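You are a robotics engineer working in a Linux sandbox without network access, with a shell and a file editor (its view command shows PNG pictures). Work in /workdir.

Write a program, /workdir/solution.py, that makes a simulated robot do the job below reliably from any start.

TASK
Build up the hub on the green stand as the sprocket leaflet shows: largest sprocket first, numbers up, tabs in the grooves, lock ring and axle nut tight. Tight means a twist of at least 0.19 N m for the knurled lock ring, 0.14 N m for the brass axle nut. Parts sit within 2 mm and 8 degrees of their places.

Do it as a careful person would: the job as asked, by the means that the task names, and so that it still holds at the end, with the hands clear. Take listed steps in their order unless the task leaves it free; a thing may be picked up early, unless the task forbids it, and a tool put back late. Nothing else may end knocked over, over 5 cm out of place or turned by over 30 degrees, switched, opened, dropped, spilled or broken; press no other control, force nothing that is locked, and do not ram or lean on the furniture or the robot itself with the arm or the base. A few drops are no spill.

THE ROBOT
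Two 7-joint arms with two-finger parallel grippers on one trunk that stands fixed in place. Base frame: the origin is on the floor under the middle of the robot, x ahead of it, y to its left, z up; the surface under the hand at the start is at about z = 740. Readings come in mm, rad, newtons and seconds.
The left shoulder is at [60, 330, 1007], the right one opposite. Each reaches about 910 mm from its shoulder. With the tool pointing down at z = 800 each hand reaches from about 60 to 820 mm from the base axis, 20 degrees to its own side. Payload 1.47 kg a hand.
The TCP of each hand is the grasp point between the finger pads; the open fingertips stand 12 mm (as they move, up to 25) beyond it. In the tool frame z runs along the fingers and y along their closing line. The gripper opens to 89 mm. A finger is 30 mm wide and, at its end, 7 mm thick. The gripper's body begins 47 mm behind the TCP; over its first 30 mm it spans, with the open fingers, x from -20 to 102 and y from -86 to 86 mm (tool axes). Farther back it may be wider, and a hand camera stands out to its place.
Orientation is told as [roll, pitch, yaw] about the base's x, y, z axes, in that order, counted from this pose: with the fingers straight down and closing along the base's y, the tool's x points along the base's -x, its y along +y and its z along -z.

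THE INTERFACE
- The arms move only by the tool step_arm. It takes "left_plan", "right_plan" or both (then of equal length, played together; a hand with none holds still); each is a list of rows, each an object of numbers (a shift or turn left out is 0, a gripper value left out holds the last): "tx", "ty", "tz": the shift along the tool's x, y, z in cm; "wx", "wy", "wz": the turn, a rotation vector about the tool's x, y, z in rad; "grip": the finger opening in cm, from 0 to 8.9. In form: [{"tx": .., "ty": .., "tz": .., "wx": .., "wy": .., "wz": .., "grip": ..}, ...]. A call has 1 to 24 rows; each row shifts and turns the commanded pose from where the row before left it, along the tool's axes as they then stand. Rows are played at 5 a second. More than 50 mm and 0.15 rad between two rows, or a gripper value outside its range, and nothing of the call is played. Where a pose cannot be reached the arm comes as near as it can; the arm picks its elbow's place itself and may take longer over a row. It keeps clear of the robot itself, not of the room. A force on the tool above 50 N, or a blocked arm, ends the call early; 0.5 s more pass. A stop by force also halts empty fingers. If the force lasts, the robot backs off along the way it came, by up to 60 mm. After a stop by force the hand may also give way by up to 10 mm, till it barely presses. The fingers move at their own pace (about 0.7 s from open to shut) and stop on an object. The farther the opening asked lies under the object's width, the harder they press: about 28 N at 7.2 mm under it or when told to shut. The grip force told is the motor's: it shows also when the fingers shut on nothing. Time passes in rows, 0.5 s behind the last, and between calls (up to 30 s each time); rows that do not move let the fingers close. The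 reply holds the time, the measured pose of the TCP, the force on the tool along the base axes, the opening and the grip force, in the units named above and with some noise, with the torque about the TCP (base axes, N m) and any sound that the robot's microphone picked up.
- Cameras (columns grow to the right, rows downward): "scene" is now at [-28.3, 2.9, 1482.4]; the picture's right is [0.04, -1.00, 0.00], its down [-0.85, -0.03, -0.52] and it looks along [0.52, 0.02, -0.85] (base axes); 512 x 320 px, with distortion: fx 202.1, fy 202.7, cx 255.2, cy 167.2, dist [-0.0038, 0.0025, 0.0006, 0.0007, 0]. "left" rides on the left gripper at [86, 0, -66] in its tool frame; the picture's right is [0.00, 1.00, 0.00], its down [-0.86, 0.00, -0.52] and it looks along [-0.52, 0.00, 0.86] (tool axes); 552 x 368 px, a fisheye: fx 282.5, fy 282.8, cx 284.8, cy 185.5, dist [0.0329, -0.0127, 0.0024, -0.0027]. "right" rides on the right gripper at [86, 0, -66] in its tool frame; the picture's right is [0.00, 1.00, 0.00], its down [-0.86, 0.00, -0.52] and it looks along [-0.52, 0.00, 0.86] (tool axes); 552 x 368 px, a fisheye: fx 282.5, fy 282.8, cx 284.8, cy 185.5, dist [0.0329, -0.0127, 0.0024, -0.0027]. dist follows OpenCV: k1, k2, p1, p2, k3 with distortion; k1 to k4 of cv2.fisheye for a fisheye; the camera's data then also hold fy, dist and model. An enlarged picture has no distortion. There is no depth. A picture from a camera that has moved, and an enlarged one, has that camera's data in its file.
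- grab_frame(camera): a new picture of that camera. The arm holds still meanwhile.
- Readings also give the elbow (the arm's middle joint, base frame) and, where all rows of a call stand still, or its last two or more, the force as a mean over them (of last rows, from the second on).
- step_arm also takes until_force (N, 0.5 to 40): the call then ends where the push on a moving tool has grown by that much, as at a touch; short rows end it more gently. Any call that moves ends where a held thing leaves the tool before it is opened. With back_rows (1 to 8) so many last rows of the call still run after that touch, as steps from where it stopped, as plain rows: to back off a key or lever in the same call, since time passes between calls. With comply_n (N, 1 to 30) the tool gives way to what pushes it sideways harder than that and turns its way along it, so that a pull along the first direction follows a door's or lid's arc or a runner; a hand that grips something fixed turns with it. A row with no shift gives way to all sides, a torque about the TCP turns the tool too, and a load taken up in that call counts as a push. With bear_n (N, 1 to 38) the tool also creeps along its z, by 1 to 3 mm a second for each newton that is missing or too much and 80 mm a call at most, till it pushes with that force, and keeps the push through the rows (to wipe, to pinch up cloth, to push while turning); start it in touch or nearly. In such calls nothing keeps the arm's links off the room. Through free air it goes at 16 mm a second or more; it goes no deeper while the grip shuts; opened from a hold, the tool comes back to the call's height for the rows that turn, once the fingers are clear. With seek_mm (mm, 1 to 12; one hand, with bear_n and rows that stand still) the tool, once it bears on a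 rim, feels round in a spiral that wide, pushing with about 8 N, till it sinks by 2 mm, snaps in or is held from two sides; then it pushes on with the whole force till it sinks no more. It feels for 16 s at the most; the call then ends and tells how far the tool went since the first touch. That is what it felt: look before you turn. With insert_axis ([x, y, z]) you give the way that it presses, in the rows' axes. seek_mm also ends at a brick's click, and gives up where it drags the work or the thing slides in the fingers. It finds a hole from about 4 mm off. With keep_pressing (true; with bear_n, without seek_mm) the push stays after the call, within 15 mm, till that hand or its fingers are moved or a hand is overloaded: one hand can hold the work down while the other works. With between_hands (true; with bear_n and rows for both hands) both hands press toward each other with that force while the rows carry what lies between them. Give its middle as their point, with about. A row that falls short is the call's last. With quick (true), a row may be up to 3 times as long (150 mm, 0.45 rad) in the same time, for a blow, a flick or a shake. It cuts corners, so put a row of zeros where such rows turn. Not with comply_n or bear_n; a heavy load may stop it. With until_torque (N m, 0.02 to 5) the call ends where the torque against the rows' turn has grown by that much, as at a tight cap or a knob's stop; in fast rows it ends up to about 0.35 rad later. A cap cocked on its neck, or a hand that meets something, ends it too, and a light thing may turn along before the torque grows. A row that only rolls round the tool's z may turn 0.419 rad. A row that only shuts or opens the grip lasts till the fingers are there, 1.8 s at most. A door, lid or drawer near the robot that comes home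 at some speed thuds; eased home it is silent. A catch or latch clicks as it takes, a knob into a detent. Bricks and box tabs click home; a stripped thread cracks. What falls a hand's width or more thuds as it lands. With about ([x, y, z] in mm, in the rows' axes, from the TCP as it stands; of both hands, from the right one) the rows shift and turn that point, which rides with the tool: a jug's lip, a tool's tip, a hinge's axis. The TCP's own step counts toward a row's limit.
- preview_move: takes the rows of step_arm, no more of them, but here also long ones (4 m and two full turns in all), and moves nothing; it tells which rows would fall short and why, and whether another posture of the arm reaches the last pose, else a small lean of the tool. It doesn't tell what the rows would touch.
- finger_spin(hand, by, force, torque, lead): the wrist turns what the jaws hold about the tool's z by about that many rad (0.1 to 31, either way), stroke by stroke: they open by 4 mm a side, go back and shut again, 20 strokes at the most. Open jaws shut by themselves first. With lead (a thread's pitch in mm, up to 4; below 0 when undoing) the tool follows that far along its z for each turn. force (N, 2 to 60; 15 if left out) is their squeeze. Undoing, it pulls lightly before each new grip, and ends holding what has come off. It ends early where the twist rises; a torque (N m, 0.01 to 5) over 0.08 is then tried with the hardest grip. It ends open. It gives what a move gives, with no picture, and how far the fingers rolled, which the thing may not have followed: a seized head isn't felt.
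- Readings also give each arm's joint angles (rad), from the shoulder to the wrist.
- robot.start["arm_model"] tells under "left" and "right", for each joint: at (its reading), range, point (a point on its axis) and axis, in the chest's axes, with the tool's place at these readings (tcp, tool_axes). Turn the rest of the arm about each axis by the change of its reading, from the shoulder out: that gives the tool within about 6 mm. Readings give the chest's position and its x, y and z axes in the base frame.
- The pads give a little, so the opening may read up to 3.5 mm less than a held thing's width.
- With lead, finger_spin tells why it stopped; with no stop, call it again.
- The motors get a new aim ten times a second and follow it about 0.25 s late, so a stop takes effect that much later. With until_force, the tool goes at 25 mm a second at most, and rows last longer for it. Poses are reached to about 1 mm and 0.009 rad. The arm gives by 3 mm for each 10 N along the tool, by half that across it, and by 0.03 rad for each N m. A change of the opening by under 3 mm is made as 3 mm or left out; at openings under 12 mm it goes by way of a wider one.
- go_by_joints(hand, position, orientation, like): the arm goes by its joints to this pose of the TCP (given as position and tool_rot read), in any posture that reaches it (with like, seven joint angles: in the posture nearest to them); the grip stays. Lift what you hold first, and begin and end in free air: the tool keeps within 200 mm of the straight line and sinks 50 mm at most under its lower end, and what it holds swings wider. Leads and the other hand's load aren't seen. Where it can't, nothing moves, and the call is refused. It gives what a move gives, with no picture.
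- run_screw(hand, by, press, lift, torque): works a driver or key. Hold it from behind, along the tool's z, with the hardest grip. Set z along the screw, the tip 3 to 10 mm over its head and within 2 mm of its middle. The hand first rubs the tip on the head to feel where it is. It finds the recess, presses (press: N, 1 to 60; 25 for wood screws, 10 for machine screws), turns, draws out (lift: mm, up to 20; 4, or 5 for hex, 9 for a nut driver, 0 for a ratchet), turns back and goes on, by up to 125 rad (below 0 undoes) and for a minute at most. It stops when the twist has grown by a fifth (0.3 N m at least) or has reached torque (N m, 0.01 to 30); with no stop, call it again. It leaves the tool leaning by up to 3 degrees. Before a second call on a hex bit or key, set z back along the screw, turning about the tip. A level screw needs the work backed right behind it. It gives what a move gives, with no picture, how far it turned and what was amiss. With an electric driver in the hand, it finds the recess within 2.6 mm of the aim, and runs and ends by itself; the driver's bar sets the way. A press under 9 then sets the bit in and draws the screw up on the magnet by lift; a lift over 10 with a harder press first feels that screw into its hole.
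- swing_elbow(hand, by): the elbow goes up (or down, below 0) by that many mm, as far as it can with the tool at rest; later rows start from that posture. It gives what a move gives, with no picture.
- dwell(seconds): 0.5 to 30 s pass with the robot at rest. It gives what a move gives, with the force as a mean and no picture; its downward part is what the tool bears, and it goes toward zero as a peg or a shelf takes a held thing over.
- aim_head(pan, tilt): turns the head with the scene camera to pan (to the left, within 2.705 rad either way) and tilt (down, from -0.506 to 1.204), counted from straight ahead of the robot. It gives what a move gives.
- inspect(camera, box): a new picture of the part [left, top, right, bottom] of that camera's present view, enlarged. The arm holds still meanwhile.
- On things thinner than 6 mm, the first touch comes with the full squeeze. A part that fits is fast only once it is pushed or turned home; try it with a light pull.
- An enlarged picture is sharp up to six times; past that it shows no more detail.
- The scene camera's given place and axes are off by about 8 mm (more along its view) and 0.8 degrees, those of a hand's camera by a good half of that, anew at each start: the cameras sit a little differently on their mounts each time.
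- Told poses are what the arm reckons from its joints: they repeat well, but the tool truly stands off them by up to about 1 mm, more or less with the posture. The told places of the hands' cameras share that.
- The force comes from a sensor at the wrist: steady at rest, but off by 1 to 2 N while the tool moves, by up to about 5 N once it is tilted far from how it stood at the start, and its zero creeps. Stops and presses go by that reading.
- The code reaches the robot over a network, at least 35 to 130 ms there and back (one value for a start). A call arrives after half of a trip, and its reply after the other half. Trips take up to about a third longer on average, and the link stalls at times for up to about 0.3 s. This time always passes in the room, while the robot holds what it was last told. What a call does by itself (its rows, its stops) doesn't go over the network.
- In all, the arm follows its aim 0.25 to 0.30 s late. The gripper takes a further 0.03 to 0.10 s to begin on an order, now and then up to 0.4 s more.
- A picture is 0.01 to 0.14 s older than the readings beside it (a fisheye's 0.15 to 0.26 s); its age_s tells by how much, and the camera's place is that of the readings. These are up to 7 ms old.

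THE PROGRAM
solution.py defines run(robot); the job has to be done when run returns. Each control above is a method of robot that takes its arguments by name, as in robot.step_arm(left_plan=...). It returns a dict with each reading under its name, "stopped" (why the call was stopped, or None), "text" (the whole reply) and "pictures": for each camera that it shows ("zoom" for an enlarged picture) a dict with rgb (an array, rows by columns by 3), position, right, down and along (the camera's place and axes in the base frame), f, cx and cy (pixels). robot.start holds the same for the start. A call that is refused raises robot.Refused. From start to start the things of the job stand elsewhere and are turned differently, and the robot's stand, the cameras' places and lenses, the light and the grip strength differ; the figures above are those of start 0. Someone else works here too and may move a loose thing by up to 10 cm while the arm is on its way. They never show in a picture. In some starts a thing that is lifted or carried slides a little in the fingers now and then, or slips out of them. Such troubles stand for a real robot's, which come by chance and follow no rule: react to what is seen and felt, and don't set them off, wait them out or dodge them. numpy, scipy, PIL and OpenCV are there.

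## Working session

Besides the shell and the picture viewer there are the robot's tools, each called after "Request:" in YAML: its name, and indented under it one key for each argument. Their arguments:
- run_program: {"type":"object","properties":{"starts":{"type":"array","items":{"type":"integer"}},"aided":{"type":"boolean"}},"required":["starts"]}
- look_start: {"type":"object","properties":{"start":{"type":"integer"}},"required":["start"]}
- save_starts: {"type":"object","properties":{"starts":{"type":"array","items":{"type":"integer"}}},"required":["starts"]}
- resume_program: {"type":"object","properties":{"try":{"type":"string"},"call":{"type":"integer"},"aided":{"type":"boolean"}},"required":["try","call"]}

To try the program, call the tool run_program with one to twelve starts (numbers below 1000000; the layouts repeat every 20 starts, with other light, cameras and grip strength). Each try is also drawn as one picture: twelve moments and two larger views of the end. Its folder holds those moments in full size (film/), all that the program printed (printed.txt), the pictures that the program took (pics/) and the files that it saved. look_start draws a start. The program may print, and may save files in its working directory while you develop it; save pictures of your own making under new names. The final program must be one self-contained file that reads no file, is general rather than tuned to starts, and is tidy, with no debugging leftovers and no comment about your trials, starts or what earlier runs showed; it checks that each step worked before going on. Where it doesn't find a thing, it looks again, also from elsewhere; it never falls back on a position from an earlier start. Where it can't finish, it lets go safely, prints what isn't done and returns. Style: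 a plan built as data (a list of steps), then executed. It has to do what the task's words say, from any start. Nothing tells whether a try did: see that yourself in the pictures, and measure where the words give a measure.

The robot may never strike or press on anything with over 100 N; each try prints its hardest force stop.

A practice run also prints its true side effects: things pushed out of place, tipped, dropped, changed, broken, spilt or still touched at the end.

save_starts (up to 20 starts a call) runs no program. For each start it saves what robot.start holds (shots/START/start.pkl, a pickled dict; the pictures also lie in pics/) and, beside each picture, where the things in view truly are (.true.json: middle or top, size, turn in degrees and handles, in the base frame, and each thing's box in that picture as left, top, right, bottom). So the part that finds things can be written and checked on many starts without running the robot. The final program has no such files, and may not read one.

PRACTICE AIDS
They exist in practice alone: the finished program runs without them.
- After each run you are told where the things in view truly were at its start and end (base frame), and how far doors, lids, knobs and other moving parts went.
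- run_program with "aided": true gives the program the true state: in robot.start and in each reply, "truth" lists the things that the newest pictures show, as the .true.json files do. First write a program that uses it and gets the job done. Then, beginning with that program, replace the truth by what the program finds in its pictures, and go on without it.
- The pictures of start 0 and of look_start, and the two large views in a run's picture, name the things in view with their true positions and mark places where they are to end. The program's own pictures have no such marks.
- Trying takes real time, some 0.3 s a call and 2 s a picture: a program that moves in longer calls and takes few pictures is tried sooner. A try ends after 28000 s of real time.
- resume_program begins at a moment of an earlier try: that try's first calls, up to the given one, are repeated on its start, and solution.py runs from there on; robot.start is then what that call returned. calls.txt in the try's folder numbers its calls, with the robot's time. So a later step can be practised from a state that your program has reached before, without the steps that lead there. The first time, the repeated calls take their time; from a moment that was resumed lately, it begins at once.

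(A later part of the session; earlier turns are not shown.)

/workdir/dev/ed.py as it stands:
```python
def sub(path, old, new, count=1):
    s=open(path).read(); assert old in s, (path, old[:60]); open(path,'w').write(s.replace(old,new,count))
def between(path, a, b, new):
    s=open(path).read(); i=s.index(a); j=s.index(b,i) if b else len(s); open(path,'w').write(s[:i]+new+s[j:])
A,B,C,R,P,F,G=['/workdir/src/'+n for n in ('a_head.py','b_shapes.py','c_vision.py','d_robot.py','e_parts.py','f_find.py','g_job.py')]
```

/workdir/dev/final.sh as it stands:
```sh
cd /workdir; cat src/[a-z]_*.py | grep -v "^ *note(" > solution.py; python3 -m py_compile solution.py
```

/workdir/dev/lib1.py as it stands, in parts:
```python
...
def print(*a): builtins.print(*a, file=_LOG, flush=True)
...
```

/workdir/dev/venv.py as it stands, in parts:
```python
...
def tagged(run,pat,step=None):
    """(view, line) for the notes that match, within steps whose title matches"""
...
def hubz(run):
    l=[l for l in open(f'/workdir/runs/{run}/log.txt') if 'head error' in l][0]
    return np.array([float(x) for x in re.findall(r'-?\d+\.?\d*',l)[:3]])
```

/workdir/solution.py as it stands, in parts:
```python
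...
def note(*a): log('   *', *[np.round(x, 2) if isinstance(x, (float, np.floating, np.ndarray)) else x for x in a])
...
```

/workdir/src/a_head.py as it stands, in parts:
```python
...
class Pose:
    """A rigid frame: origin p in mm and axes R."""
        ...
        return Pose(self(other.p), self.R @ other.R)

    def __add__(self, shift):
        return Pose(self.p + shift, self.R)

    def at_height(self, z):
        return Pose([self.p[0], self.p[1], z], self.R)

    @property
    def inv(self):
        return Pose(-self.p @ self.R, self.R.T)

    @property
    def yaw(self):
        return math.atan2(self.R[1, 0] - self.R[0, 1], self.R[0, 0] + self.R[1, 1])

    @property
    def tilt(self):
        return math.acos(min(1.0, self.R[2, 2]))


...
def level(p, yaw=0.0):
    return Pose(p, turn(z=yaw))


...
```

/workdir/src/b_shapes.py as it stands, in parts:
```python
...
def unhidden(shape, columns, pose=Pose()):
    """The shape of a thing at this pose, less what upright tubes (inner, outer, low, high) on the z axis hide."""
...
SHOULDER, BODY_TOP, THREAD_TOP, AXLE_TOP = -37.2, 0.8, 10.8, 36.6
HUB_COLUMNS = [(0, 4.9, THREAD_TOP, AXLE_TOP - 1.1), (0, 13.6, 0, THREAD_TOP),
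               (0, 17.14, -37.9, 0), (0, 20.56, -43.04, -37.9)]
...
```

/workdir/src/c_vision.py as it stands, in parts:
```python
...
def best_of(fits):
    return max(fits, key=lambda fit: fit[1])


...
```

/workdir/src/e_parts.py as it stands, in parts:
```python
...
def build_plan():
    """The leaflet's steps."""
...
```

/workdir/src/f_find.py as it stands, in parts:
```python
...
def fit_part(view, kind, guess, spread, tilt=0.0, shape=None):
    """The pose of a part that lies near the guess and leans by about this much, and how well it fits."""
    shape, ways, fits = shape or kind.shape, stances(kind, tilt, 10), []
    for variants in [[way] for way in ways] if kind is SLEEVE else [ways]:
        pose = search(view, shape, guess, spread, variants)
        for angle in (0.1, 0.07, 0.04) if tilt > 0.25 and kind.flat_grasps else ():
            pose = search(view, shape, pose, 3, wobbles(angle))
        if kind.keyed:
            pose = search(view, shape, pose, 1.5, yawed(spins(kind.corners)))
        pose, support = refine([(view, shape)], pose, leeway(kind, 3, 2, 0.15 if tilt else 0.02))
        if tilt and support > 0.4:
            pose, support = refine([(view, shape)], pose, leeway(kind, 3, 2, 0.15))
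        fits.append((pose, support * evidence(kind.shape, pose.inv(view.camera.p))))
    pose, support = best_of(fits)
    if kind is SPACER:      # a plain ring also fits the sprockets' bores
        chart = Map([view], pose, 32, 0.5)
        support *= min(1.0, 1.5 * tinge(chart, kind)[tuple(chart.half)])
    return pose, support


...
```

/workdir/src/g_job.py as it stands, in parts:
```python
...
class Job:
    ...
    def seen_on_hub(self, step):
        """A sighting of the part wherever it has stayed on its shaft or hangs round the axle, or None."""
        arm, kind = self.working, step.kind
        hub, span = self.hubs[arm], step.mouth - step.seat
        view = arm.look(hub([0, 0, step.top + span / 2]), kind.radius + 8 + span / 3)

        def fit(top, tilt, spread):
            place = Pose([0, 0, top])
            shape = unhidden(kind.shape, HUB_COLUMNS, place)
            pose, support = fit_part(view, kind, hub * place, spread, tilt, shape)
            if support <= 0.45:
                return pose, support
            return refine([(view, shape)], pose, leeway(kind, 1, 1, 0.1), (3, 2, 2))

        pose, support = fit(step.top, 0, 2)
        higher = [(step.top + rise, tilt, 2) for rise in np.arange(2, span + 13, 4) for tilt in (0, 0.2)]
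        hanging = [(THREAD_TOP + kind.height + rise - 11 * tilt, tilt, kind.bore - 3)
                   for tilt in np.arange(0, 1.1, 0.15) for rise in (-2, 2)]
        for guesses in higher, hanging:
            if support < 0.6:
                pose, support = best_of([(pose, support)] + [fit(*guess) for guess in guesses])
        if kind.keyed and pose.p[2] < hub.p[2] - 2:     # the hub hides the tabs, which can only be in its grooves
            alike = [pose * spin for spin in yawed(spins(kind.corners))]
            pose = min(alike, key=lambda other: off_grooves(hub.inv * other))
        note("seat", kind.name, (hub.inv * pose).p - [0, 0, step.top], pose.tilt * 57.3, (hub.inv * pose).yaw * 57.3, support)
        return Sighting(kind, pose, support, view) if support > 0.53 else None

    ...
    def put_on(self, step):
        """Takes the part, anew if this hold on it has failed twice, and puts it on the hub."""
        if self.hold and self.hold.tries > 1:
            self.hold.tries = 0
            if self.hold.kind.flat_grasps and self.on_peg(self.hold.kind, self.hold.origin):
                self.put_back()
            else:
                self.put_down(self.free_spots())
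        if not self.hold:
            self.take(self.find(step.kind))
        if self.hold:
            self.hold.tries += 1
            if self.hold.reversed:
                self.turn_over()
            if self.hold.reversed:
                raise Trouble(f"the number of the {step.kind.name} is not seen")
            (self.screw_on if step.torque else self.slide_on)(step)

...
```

```bash
cd /workdir; cut -c1-170 runs/060_start3/log.txt | tail -n +8 | head -70
```

```text
#15 t=731.5 step l n=6  p[485.2, -38.9, 949.6] r[0.002, 0.0, 1.569] F[-0.7, 0.3, -0.1] T[-0.05, -0.11, 0.01] w=88.8 gf=0.2 q7=-0.578  
   * seat 17-tooth sprocket [ 6.19 -3.37 32.15] 48.86 -2.97 0.83
   * review False
#18 t=750.3 step l n=17  p[279.7, 480.3, 1019.0] r[0.002, 0.0, 1.569] F[-0.7, 0.2, 0.0] T[-0.04, -0.12, 0.0] w=88.8 gf=0.1 q7=-2.194  
#20 t=754.5 step r n=16  p[502.1, -38.4, 959.8] r[-0.794, 0.611, -1.768] F[0.3, 0.7, 0.5] T[-0.08, -0.05, 0.13] w=78.9 gf=0.1 q7=-1.396  
   * grasp right -1.24 [-14.36   0.    13.79] 14.43 
#21 t=757.2 step r n=4 {'until_force': 8} p[501.9, -38.4, 918.5] r[-0.794, 0.611, -1.768] F[0.3, 0.5, 0.6] T[-0.07, -0.04, 0.11] w=78.9 gf=0.1 q7=-1.447  
   * again [491.41 -42.96 877.86] -0.05 0.86 0.74 0.73
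#23 t=759.1 step r n=3 {'until_force': 8} p[502.3, -38.7, 907.8] r[-0.794, 0.619, -1.768] F[0.2, 0.5, 0.4] T[-0.05, -0.04, 0.1] w=78.9 gf=0.0 q7=-1.468  
#24 t=761.1 step r n=7 {'until_force': 3} p[502.3, -38.7, 893.9] r[-0.794, 0.62, -1.775] F[0.4, 0.5, 0.6] T[-0.06, -0.03, 0.11] w=78.9 gf=0.0 q7=-1.482  
#25 t=762.6 step r n=3  p[501.9, -38.1, 894.9] r[-0.799, 0.621, -1.779] F[0.7, 3.0, 2.9] T[-0.03, 0.02, 0.07] w=71.9 gf=27.1 q7=-1.48  
   * closed -0.21 -0.6 [0.7 3.  2.9] 27.1
#26 t=764.3 step r n=5 {'until_force': 12} p[501.5, -38.1, 903.6] r[-0.798, 0.621, -1.777] F[-1.7, 2.7, -0.9] T[-0.02, -0.02, 0.06] w=71.3 gf=25.1 q7=-1.47  
#27 t=765.8 step r n=4  p[502.2, -38.5, 959.7] r[-0.796, 0.619, -1.775] F[0.5, 0.3, 0.4] T[-0.05, -0.01, 0.1] w=64.7 gf=0.1 q7=-1.4 STOP 4 (right): the held thing left th
   * TROUBLE the part slipped out of the right hand
#28 t=767.5 step r n=3  p[502.2, -38.6, 959.9] r[-0.796, 0.619, -1.777] F[0.4, 0.4, 0.2] T[-0.03, -0.01, 0.09] w=72.9 gf=0.0 q7=-1.4  
#29 t=768.4 step r n=1 {'until_force': 12} p[502.5, -38.5, 964.8] r[-0.796, 0.619, -1.775] F[0.2, 0.6, 0.5] T[-0.05, -0.03, 0.1] w=72.9 gf=0.0 q7=-1.395  
   * seat 17-tooth sprocket [ 2.24 -2.48 -1.63] 0.49 -122.87 0.4
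#32 t=783.9 step r n=14  p[485.4, -39.3, 949.6] r[0.001, 0.0, -1.571] F[-0.8, 0.1, -0.4] T[-0.01, -0.1, 0.01] w=88.8 gf=0.1 q7=-0.922  
   * seat 17-tooth sprocket [-0.87 -1.93  7.51] 17.02 -3.09 0.35
#35 t=800.8 step r n=12  p[504.9, -38.4, 956.2] r[-0.859, 0.358, -2.035] F[0.1, 0.4, 0.3] T[-0.03, -0.03, 0.06] w=88.8 gf=0.0 q7=-1.068  
   * look 17-tooth sprocket [493.54 -41.05 871.01] 1.86 0.31 0.41
#38 t=808.1 step r n=11  p[485.2, -105.9, 959.8] r[-0.003, 0.248, -1.569] F[-0.2, 0.1, -0.3] T[0.0, -0.02, -0.01] w=88.8 gf=0.2 q7=-1.339  
#41 t=813.2 step r n=7  p[609.7, -105.9, 959.1] r[-0.003, 0.248, -1.569] F[-0.1, -0.1, -0.3] T[0.02, 0.0, -0.01] w=88.8 gf=0.0 q7=-1.302  
#44 t=832.5 step r n=16  p[280.2, -479.5, 1019.0] r[-0.003, 0.002, -1.569] F[-0.6, -0.4, -0.4] T[0.07, -0.09, 0.0] w=88.8 gf=0.0 q7=-2.039  
#46 t=836.0 step l n=13  p[484.6, 152.3, 958.7] r[0.002, 0.246, 1.569] F[-0.3, 0.0, 0.1] T[-0.01, -0.06, 0.02] w=88.8 gf=0.1 q7=-1.473  
#49 t=850.4 step l n=13  p[279.7, 479.5, 1018.9] r[0.004, 0.0, 1.569] F[-0.6, 0.0, -0.1] T[0.0, -0.1, 0.01] w=88.8 gf=0.0 q7=-2.189  
#51 t=853.8 step r n=13  p[359.9, -106.5, 959.4] r[0.0, 0.249, -1.573] F[-0.4, -0.1, -0.3] T[0.02, -0.05, -0.02] w=88.8 gf=0.1 q7=-1.386  
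#54 t=869.1 step r n=8  p[485.7, -231.6, 959.7] r[0.0, 0.249, -1.573] F[-0.3, -0.1, -0.4] T[0.04, -0.03, -0.02] w=88.8 gf=0.0 q7=-1.632  
   * round 17-tooth sprocket 0.47[ 481. -146.  763.] 0.31[ 364. -263.  751.] 0.31[ 358. -122.  763.] 0.31[358.  43. 763.] 0.30[ 360. -192.  751.]
#57 t=886.1 step r n=24  p[490.2, -153.4, 843.8] r[-0.002, 0.159, 2.445] F[-0.8, -0.6, -0.6] T[0.08, -0.12, 0.03] w=88.8 gf=0.1 q7=1.459  
#58 t=887.0 step r n=1  p[490.3, -153.5, 844.1] r[-0.002, 0.159, 2.443] F[-0.9, -0.6, -0.6] T[0.07, -0.14, 0.03] w=88.8 gf=0.0 q7=1.459  
   * look 17-tooth sprocket [ 485.24 -147.9   759.44] -2.62 0.24 0.89
#61 t=890.7 step r n=7  p[494.0, -153.0, 842.2] r[0.196, 0.313, 2.314] F[-1.4, -0.5, -0.8] T[0.04, -0.2, 0.09] w=88.8 gf=0.1 q7=1.82  
   * look 17-tooth sprocket [ 485.38 -147.66  759.62] -2.61 0.24 0.86
#64 t=898.1 step r n=24  p[485.9, -214.9, 959.7] r[-0.001, 0.255, -1.567] F[-0.2, -0.2, -0.3] T[0.05, -0.03, -0.01] w=88.8 gf=0.1 q7=-1.588  
#65 t=899.0 step r n=1  p[485.9, -214.9, 959.7] r[-0.001, 0.255, -1.567] F[-0.4, -0.1, -0.4] T[0.04, -0.06, -0.02] w=88.8 gf=0.1 q7=-1.588  
#68 t=905.4 step r n=24  p[493.2, -153.1, 890.1] r[0.188, 0.326, 2.255] F[-1.0, -0.4, -0.9] T[0.02, -0.14, 0.07] w=78.9 gf=0.0 q7=1.81  
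#69 t=906.9 step r n=4  p[493.4, -153.2, 841.5] r[0.188, 0.326, 2.255] F[-1.1, -0.5, -1.0] T[0.02, -0.15, 0.07] w=78.9 gf=0.1 q7=1.899  
   * grasp right -4.09 [-14.36  -0.    13.79] 2.26 REVERSED
#70 t=909.5 step r n=4 {'until_force': 8} p[493.4, -153.3, 801.4] r[0.187, 0.326, 2.255] F[-1.1, -0.3, -1.0] T[0.0, -0.16, 0.08] w=78.9 gf=0.1 q7=1.983  
   * again [ 485.29 -147.74  759.12] -0.58 0.24 0.86 0.93
#72 t=911.7 step r n=3 {'until_force': 8} p[493.4, -154.0, 791.0] r[0.187, 0.314, 2.255] F[-1.1, -0.5, -0.9] T[0.03, -0.16, 0.08] w=78.9 gf=0.1 q7=1.988  
#73 t=914.0 step r n=8 {'until_force': 3} p[493.7, -153.6, 777.3] r[0.187, 0.314, 2.255] F[-1.2, -0.2, -0.8] T[-0.01, -0.17, 0.07] w=78.9 gf=0.1 q7=2.012  
#74 t=916.0 step r n=3  p[493.2, -152.9, 777.9] r[0.185, 0.316, 2.255] F[-0.1, -0.4, 2.4] T[-0.09, -0.16, 0.1] w=72.9 gf=27.8 q7=2.014  
   * closed 0.76 0.4 [-0.1 -0.4  2.4] 27.8
#75 t=917.7 step r n=5 {'until_force': 12} p[493.2, -153.1, 787.1] r[0.185, 0.314, 2.253] F[-1.2, -0.7, -1.3] T[0.05, -0.17, 0.08] w=72.9 gf=27.5 q7=1.997  
#76 t=919.2 step r n=4  p[492.6, -153.1, 841.3] r[0.185, 0.314, 2.253] F[-0.9, -0.5, -1.5] T[0.02, -0.14, 0.06] w=72.9 gf=27.6 q7=1.888  
#78 t=925.7 step r n=21  p[510.8, -167.2, 1080.6] r[0.002, 0.0, -2.765] F[-0.7, -0.5, -1.2] T[0.08, -0.11, 0.01] w=72.9 gf=28.0 q7=-0.03  
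#79 t=931.1 step r n=24  p[511.0, -143.2, 1080.7] r[-1.663, 0.518, 2.961] F[0.5, 1.1, -0.3] T[0.01, 0.05, 0.06] w=72.9 gf=27.6 q7=-1.292  
#80 t=933.2 step r n=7  p[510.6, -17.5, 1081.2] r[-1.663, 0.52, 2.964] F[0.6, 1.3, -0.3] T[0.02, 0.05, 0.07] w=72.9 gf=27.8 q7=-1.326  
#81 t=938.7 step l n=24  p[500.0, 139.5, 1074.3] r[-1.581, 1.22, -0.008] F[1.4, 0.2, -0.3] T[-0.06, -0.01, -0.21] w=88.8 gf=0.1 q7=-2.651  
#82 t=940.0 step l n=3  p[499.6, 114.6, 1074.3] r[-1.578, 1.22, -0.005] F[1.2, -0.1, -0.1] T[-0.03, 0.0, -0.18] w=88.8 gf=0.1 q7=-2.651  
#84 t=942.2 step l n=4  p[498.8, 39.0, 1075.8] r[-1.532, 1.216, 0.04] F[1.1, 0.0, 0.3] T[0.03, -0.01, -0.17] w=78.9 gf=0.1 q7=-2.644  
   * behind [-0.1   0.45 -1.41] 0.82 0.78 False
#86 t=943.6 step l n=3  p[499.0, 26.9, 1075.0] r[-1.51, 1.208, 0.061] F[1.0, 0.0, 0.0] T[-0.02, 0.0, -0.15] w=78.9 gf=0.1 q7=-2.651  
#87 t=945.9 step l n=8 {'until_force': 3} p[499.6, 12.2, 1075.4] r[-1.51, 1.208, 0.059] F[1.0, 0.1, -0.2] T[-0.05, -0.01, -0.15] w=78.9 gf=0.1 q7=-2.651  
#88 t=947.9 step l n=3  p[499.7, 13.0, 1075.5] r[-1.508, 1.213, 0.071] F[3.7, 0.2, -0.1] T[0.01, 0.03, -0.07] w=72.9 gf=27.7 q7=-2.646  
   * closed -0.59 0.4 [ 3.7  0.2 -0.1] 27.7
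#89 t=949.4 step r n=3  p[510.4, -17.2, 1080.8] r[-1.663, 0.52, 2.967] F[0.7, 1.0, 0.2] T[-0.01, 0.05, 0.09] w=78.9 gf=0.0 q7=-1.326  
#90 t=955.0 step r n=24  p[510.1, -167.3, 1080.5] r[-0.311, 0.426, -2.737] F[-0.4, 0.5, -0.6] T[-0.02, -0.04, -0.05] w=78.9 gf=0.1 q7=-0.607  
#91 t=960.5 step r n=24  p[314.4, -433.2, 1029.2] r[0.002, 0.0, -1.747] F[-1.0, -0.3, -0.6] T[0.03, -0.14, 0.01] w=78.9 gf=0.2 q7=-1.763  
#92 t=962.2 step r n=5  p[280.4, -480.3, 1020.0] r[0.002, 0.0, -1.574] F[-0.9, 0.0, -0.9] T[0.01, -0.14, 0.0] w=78.9 gf=0.2 q7=-2.032  
#93 t=967.1 step l n=21  p[499.0, 162.8, 1075.6] r[0.0, -0.002, 1.223] F[-0.6, 0.3, -0.2] T[-0.05, -0.11, 0.01] w=72.9 gf=27.1 q7=-1.573  
#95 t=970.2 step l n=11  p[464.6, -3.7, 935.9] r[-0.007, -0.003, 2.098] F[-0.9, 0.2, -0.7] T[-0.04, -0.14, 0.01] w=72.9 gf=27.3 q7=-0.206  
   * held [ 0.22  0.62 -0.19] [-0.18  0.16  0.04] 0.89
   * hub [-0.45  0.17  0.  ] 0.7
#98 t=973.4 step l n=10  p[485.3, -38.6, 904.1] r[-0.007, -0.002, 2.098] F[-0.8, -0.2, -0.2] T[0.02, -0.13, 0.01] w=72.9 gf=27.1 q7=-0.119  
#99 t=979.0 step l n=24 {'until_force': 1.2} p[484.8, -38.1, 893.8] r[-0.007, -0.002, 2.098] F[-0.7, 0.0, -0.1] T[-0.02, -0.12, 0.01] w=72.9 gf=27.9 q7=-0.112  
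#100 t=984.5 step l n=24 {'until_force': 1.2} p[485.3, -38.3, 884.7] r[-0.007, -0.003, 2.098] F[-1.0, 0.2, -0.3] T[-0.05, -0.17, 0.02] w=72.9 gf=27.8 q7=-0.106  
```

```bash
cd /workdir && cat > /tmp/e5.py <<'EOF'
exec(open('/workdir/dev/ed.py').read())
sub(P, '''    @property
    def fitting_turns(self):''', '''    @property
    def thin(self):
        return self.height < 3

    @property
    def fitting_turns(self):''')
sub(F, 'if tilt > 0.25 and kind.flat_grasps else ()', 'if tilt > 0.25 and kind.thin else ()')
sub(G, 'if self.hold.kind.flat_grasps and self.on_peg', 'if self.hold.kind.thin and self.on_peg')
sub(G, '''for tilt in np.arange(0, 1.1, 0.15) for rise in (-2, 2)]''', '''for tilt in np.arange(0, 1.1, 0.15) for rise in (-2, 2) if step.mouth < AXLE_TOP]''')
EOF
python3 /tmp/e5.py; ls -d runs/04[3-5]*; cat > /tmp/fp.py <<'EOF'
exec(open('/workdir/dev/venv.py').read())
plan=build_plan()
for run in sys.argv[1:]:
    hub=level(hubz(run)); seats=tagged(run,'seat')
    print(run,len(seats))
    for k,(view,l) in enumerate(seats[:16]):
        kind=plan[k+1].kind; best=[]; t=time.time()
        for tilt in np.arange(0,1.1,0.15):
            for rise in (-2,2):
                place=Pose([0,0,THREAD_TOP+kind.height+rise-11*tilt]); shape=unhidden(kind.shape,HUB_COLUMNS,place)
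                best.append(fit_part(view,kind,hub*place,kind.bore-3,tilt,shape))
        p,s=best_of(best); print(l[10:28],'->',kind.name,round(s,2),(hub.inv*p).p,round(p.tilt,2),round(time.time()-t,1))
EOF
ls runs/044_start304 | head -5; timeout 550 python3 /tmp/fp.py 044_start304
```

```text
runs/043_start202
runs/043_start205
runs/043_start208
runs/043_start211
runs/044_start304
runs/044_start306
runs/044_start312
runs/044_start313
runs/044_start315
runs/044_start317
runs/045_start403
runs/045_start410
runs/045_start414
runs/045_start416
runs/045_start418
runs/045_start419
calls.txt
film.png
printed.txt
solution.pyTraceback (most recent call last):
  File "/tmp/fp.py", line 4, in <module>
    hub=level(hubz(run)); seats=tagged(run,'seat')
              ~~~~^^^^^
  File "<string>", line 43, in hubz
FileNotFoundError: [Errno 2] No such file or directory: '/workdir/runs/044_start304/log.txt'
```

```bash
cd /workdir && for f in $(grep -l "===== 18" runs/*/log.txt); do echo $f $(grep -c TROUBLE $f) $(ls $(dirname $f) | grep -c pkl); done | tail -8
```

```text
runs/034_start101/log.txt 0 110
runs/034_start103/log.txt 0 111
runs/034_start109/log.txt 0 109
runs/034_start114/log.txt 2 121
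runs/043_start202/log.txt 3 120
runs/043_start205/log.txt 0 111
runs/043_start208/log.txt 1 111
runs/043_start211/log.txt 2 116
```

```bash
cd /workdir && (timeout 550 python3 /tmp/fp.py 043_start205 > /tmp/o1 & timeout 550 python3 /tmp/fp.py 034_start101 > /tmp/o2; wait); cat /tmp/o1 /tmp/o2
```

```text
043_start205 19
spoke guard [-0.26 -> 28-tooth sprocket 0.32 [ 1.18 -0.8   8.16] 0.15 13.9
28-tooth sprocket  -> spacer ring 0.31 [ 1.3  -1.75 -6.44] 0.84 3.6
spacer ring [ 0.42 -> 24-tooth sprocket 0.24 [-2.66  4.39  0.3 ] 1.12 14.2
24-tooth sprocket  -> spacer ring 0.28 [ 2.63 -1.26  2.43] 0.57 3.0
spacer ring [-0.07 -> 21-tooth sprocket 0.26 [  5.5  -14.12   5.03] 0.48 11.2
21-tooth sprocket  -> spacer ring 0.29 [ 3.86 11.48  1.28] 0.85 2.7
spacer ring [-0.12 -> 19-tooth sprocket 0.28 [  3.01 -13.65   0.71] 0.77 11.5
19-tooth sprocket  -> spacer ring 0.28 [-0.68 -1.3   8.57] 0.47 2.8
spacer ring [-0.   -> 17-tooth sprocket 0.31 [-2.75 15.81  3.63] 0.79 9.3
17-tooth sprocket  -> spacer ring 0.24 [2.66 8.59 3.83] 0.63 3.3
spacer ring [-0.12 -> 15-tooth sprocket 0.33 [-1.75 13.31  9.06] 0.15 8.3
15-tooth sprocket  -> spacer ring 0.25 [-3.7  -1.99  9.57] 0.29 3.0
spacer ring [-0.12 -> 13-tooth sprocket 0.34 [ 0.46 10.34  7.63] 0.68 7.7
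13-tooth sprocket  -> spacer ring 0.24 [ -7.94 -12.18  -2.65] 0.84 2.4
spacer ring [ 0.29 -> 12-tooth sprocket 0.33 [-1.77  4.79  5.77] 0.6 8.5
12-tooth sprocket  -> lock ring 0.34 [ 5.35 -2.64  8.96] 0.9 1.2
034_start101 19
spoke guard [ 0.23 -> 28-tooth sprocket 0.33 [0.09 0.65 5.01] 0.3 13.9
28-tooth sprocket  -> spacer ring 0.3 [ 3.88  6.4  -4.66] 0.64 2.4
spacer ring [0.35  -> 24-tooth sprocket 0.31 [ 0.08 -9.77 -1.86] 1.16 14.0
24-tooth sprocket  -> spacer ring 0.27 [-3.81  3.    1.83] 0.75 3.3
spacer ring [-0.02 -> 21-tooth sprocket 0.25 [-2.49  6.11 -0.07] 0.65 12.4
21-tooth sprocket  -> spacer ring 0.28 [-4.66 -8.41  8.21] 0.98 2.8
spacer ring [ 0.07 -> 19-tooth sprocket 0.26 [  2.86 -12.52   1.75] 0.73 8.8
19-tooth sprocket  -> spacer ring 0.28 [-6.3  -2.28  7.73] 0.59 2.2
spacer ring [0.12  -> 17-tooth sprocket 0.34 [ 1.89 14.75  6.04] 0.74 7.8
17-tooth sprocket  -> spacer ring 0.24 [1.29 7.21 4.14] 0.52 2.3
spacer ring [-0.14 -> 15-tooth sprocket 0.33 [-2.06 13.21  9.76] 0.63 10.3
15-tooth sprocket  -> spacer ring 0.24 [12.16 -0.59  3.75] 0.95 3.4
spacer ring [ 0.17 -> 13-tooth sprocket 0.34 [-0.02 10.68  6.32] 0.65 9.1
13-tooth sprocket  -> spacer ring 0.24 [0.93 2.97 5.4 ] 0.75 3.4
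spacer ring [-0.3  -> 12-tooth sprocket 0.37 [2.99 6.08 3.99] 0.65 9.8
12-tooth sprocket  -> lock ring 0.39 [-3.31 -6.12  5.52] 0.89 1.2
```

```bash
cd /workdir && sh dev/final.sh && rm -rf bak/src12 && cp -r src bak/src12 && cp solution.py bak/final3.py && grep -c "note(" solution.py; awk 'length>120 {print FILENAME": "FNR}' solution.py; wc -l solution.py; grep -n "open(\|pickle\|truth" solution.py; python3 - <<'EOF'
import ast,builtins,re
src=open('/workdir/solution.py').read(); t=ast.parse(src)
defs={n.name for n in ast.walk(t) if isinstance(n,(ast.FunctionDef,ast.ClassDef))}
stores={n.id for n in ast.walk(t) if isinstance(n,ast.Name) and isinstance(n.ctx,ast.Store)}|{a.arg for n in ast.walk(t) if isinstance(n,ast.arguments) for a in n.args+n.kwonlyargs+[x for x in (n.vararg,n.kwarg) if x]}|{(a.asname or a.name) for n in ast.walk(t) if isinstance(n,(ast.Import,ast.ImportFrom)) for a in n.names}|{n.name for n in ast.walk(t) if isinstance(n,ast.ExceptHandler)}
loads={n.id for n in ast.walk(t) if isinstance(n,ast.Name) and isinstance(n.ctx,ast.Load)}
print('undefined',loads-stores-defs-set(dir(builtins)))
print('unused',[d for d in defs|{s for s in stores if s} if len(re.findall(r'\b'+d+r'\b',src))<2])
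EOF
```

```text
0
1919 solution.py
undefined set()
unused ['__add__', '__mul__']
```

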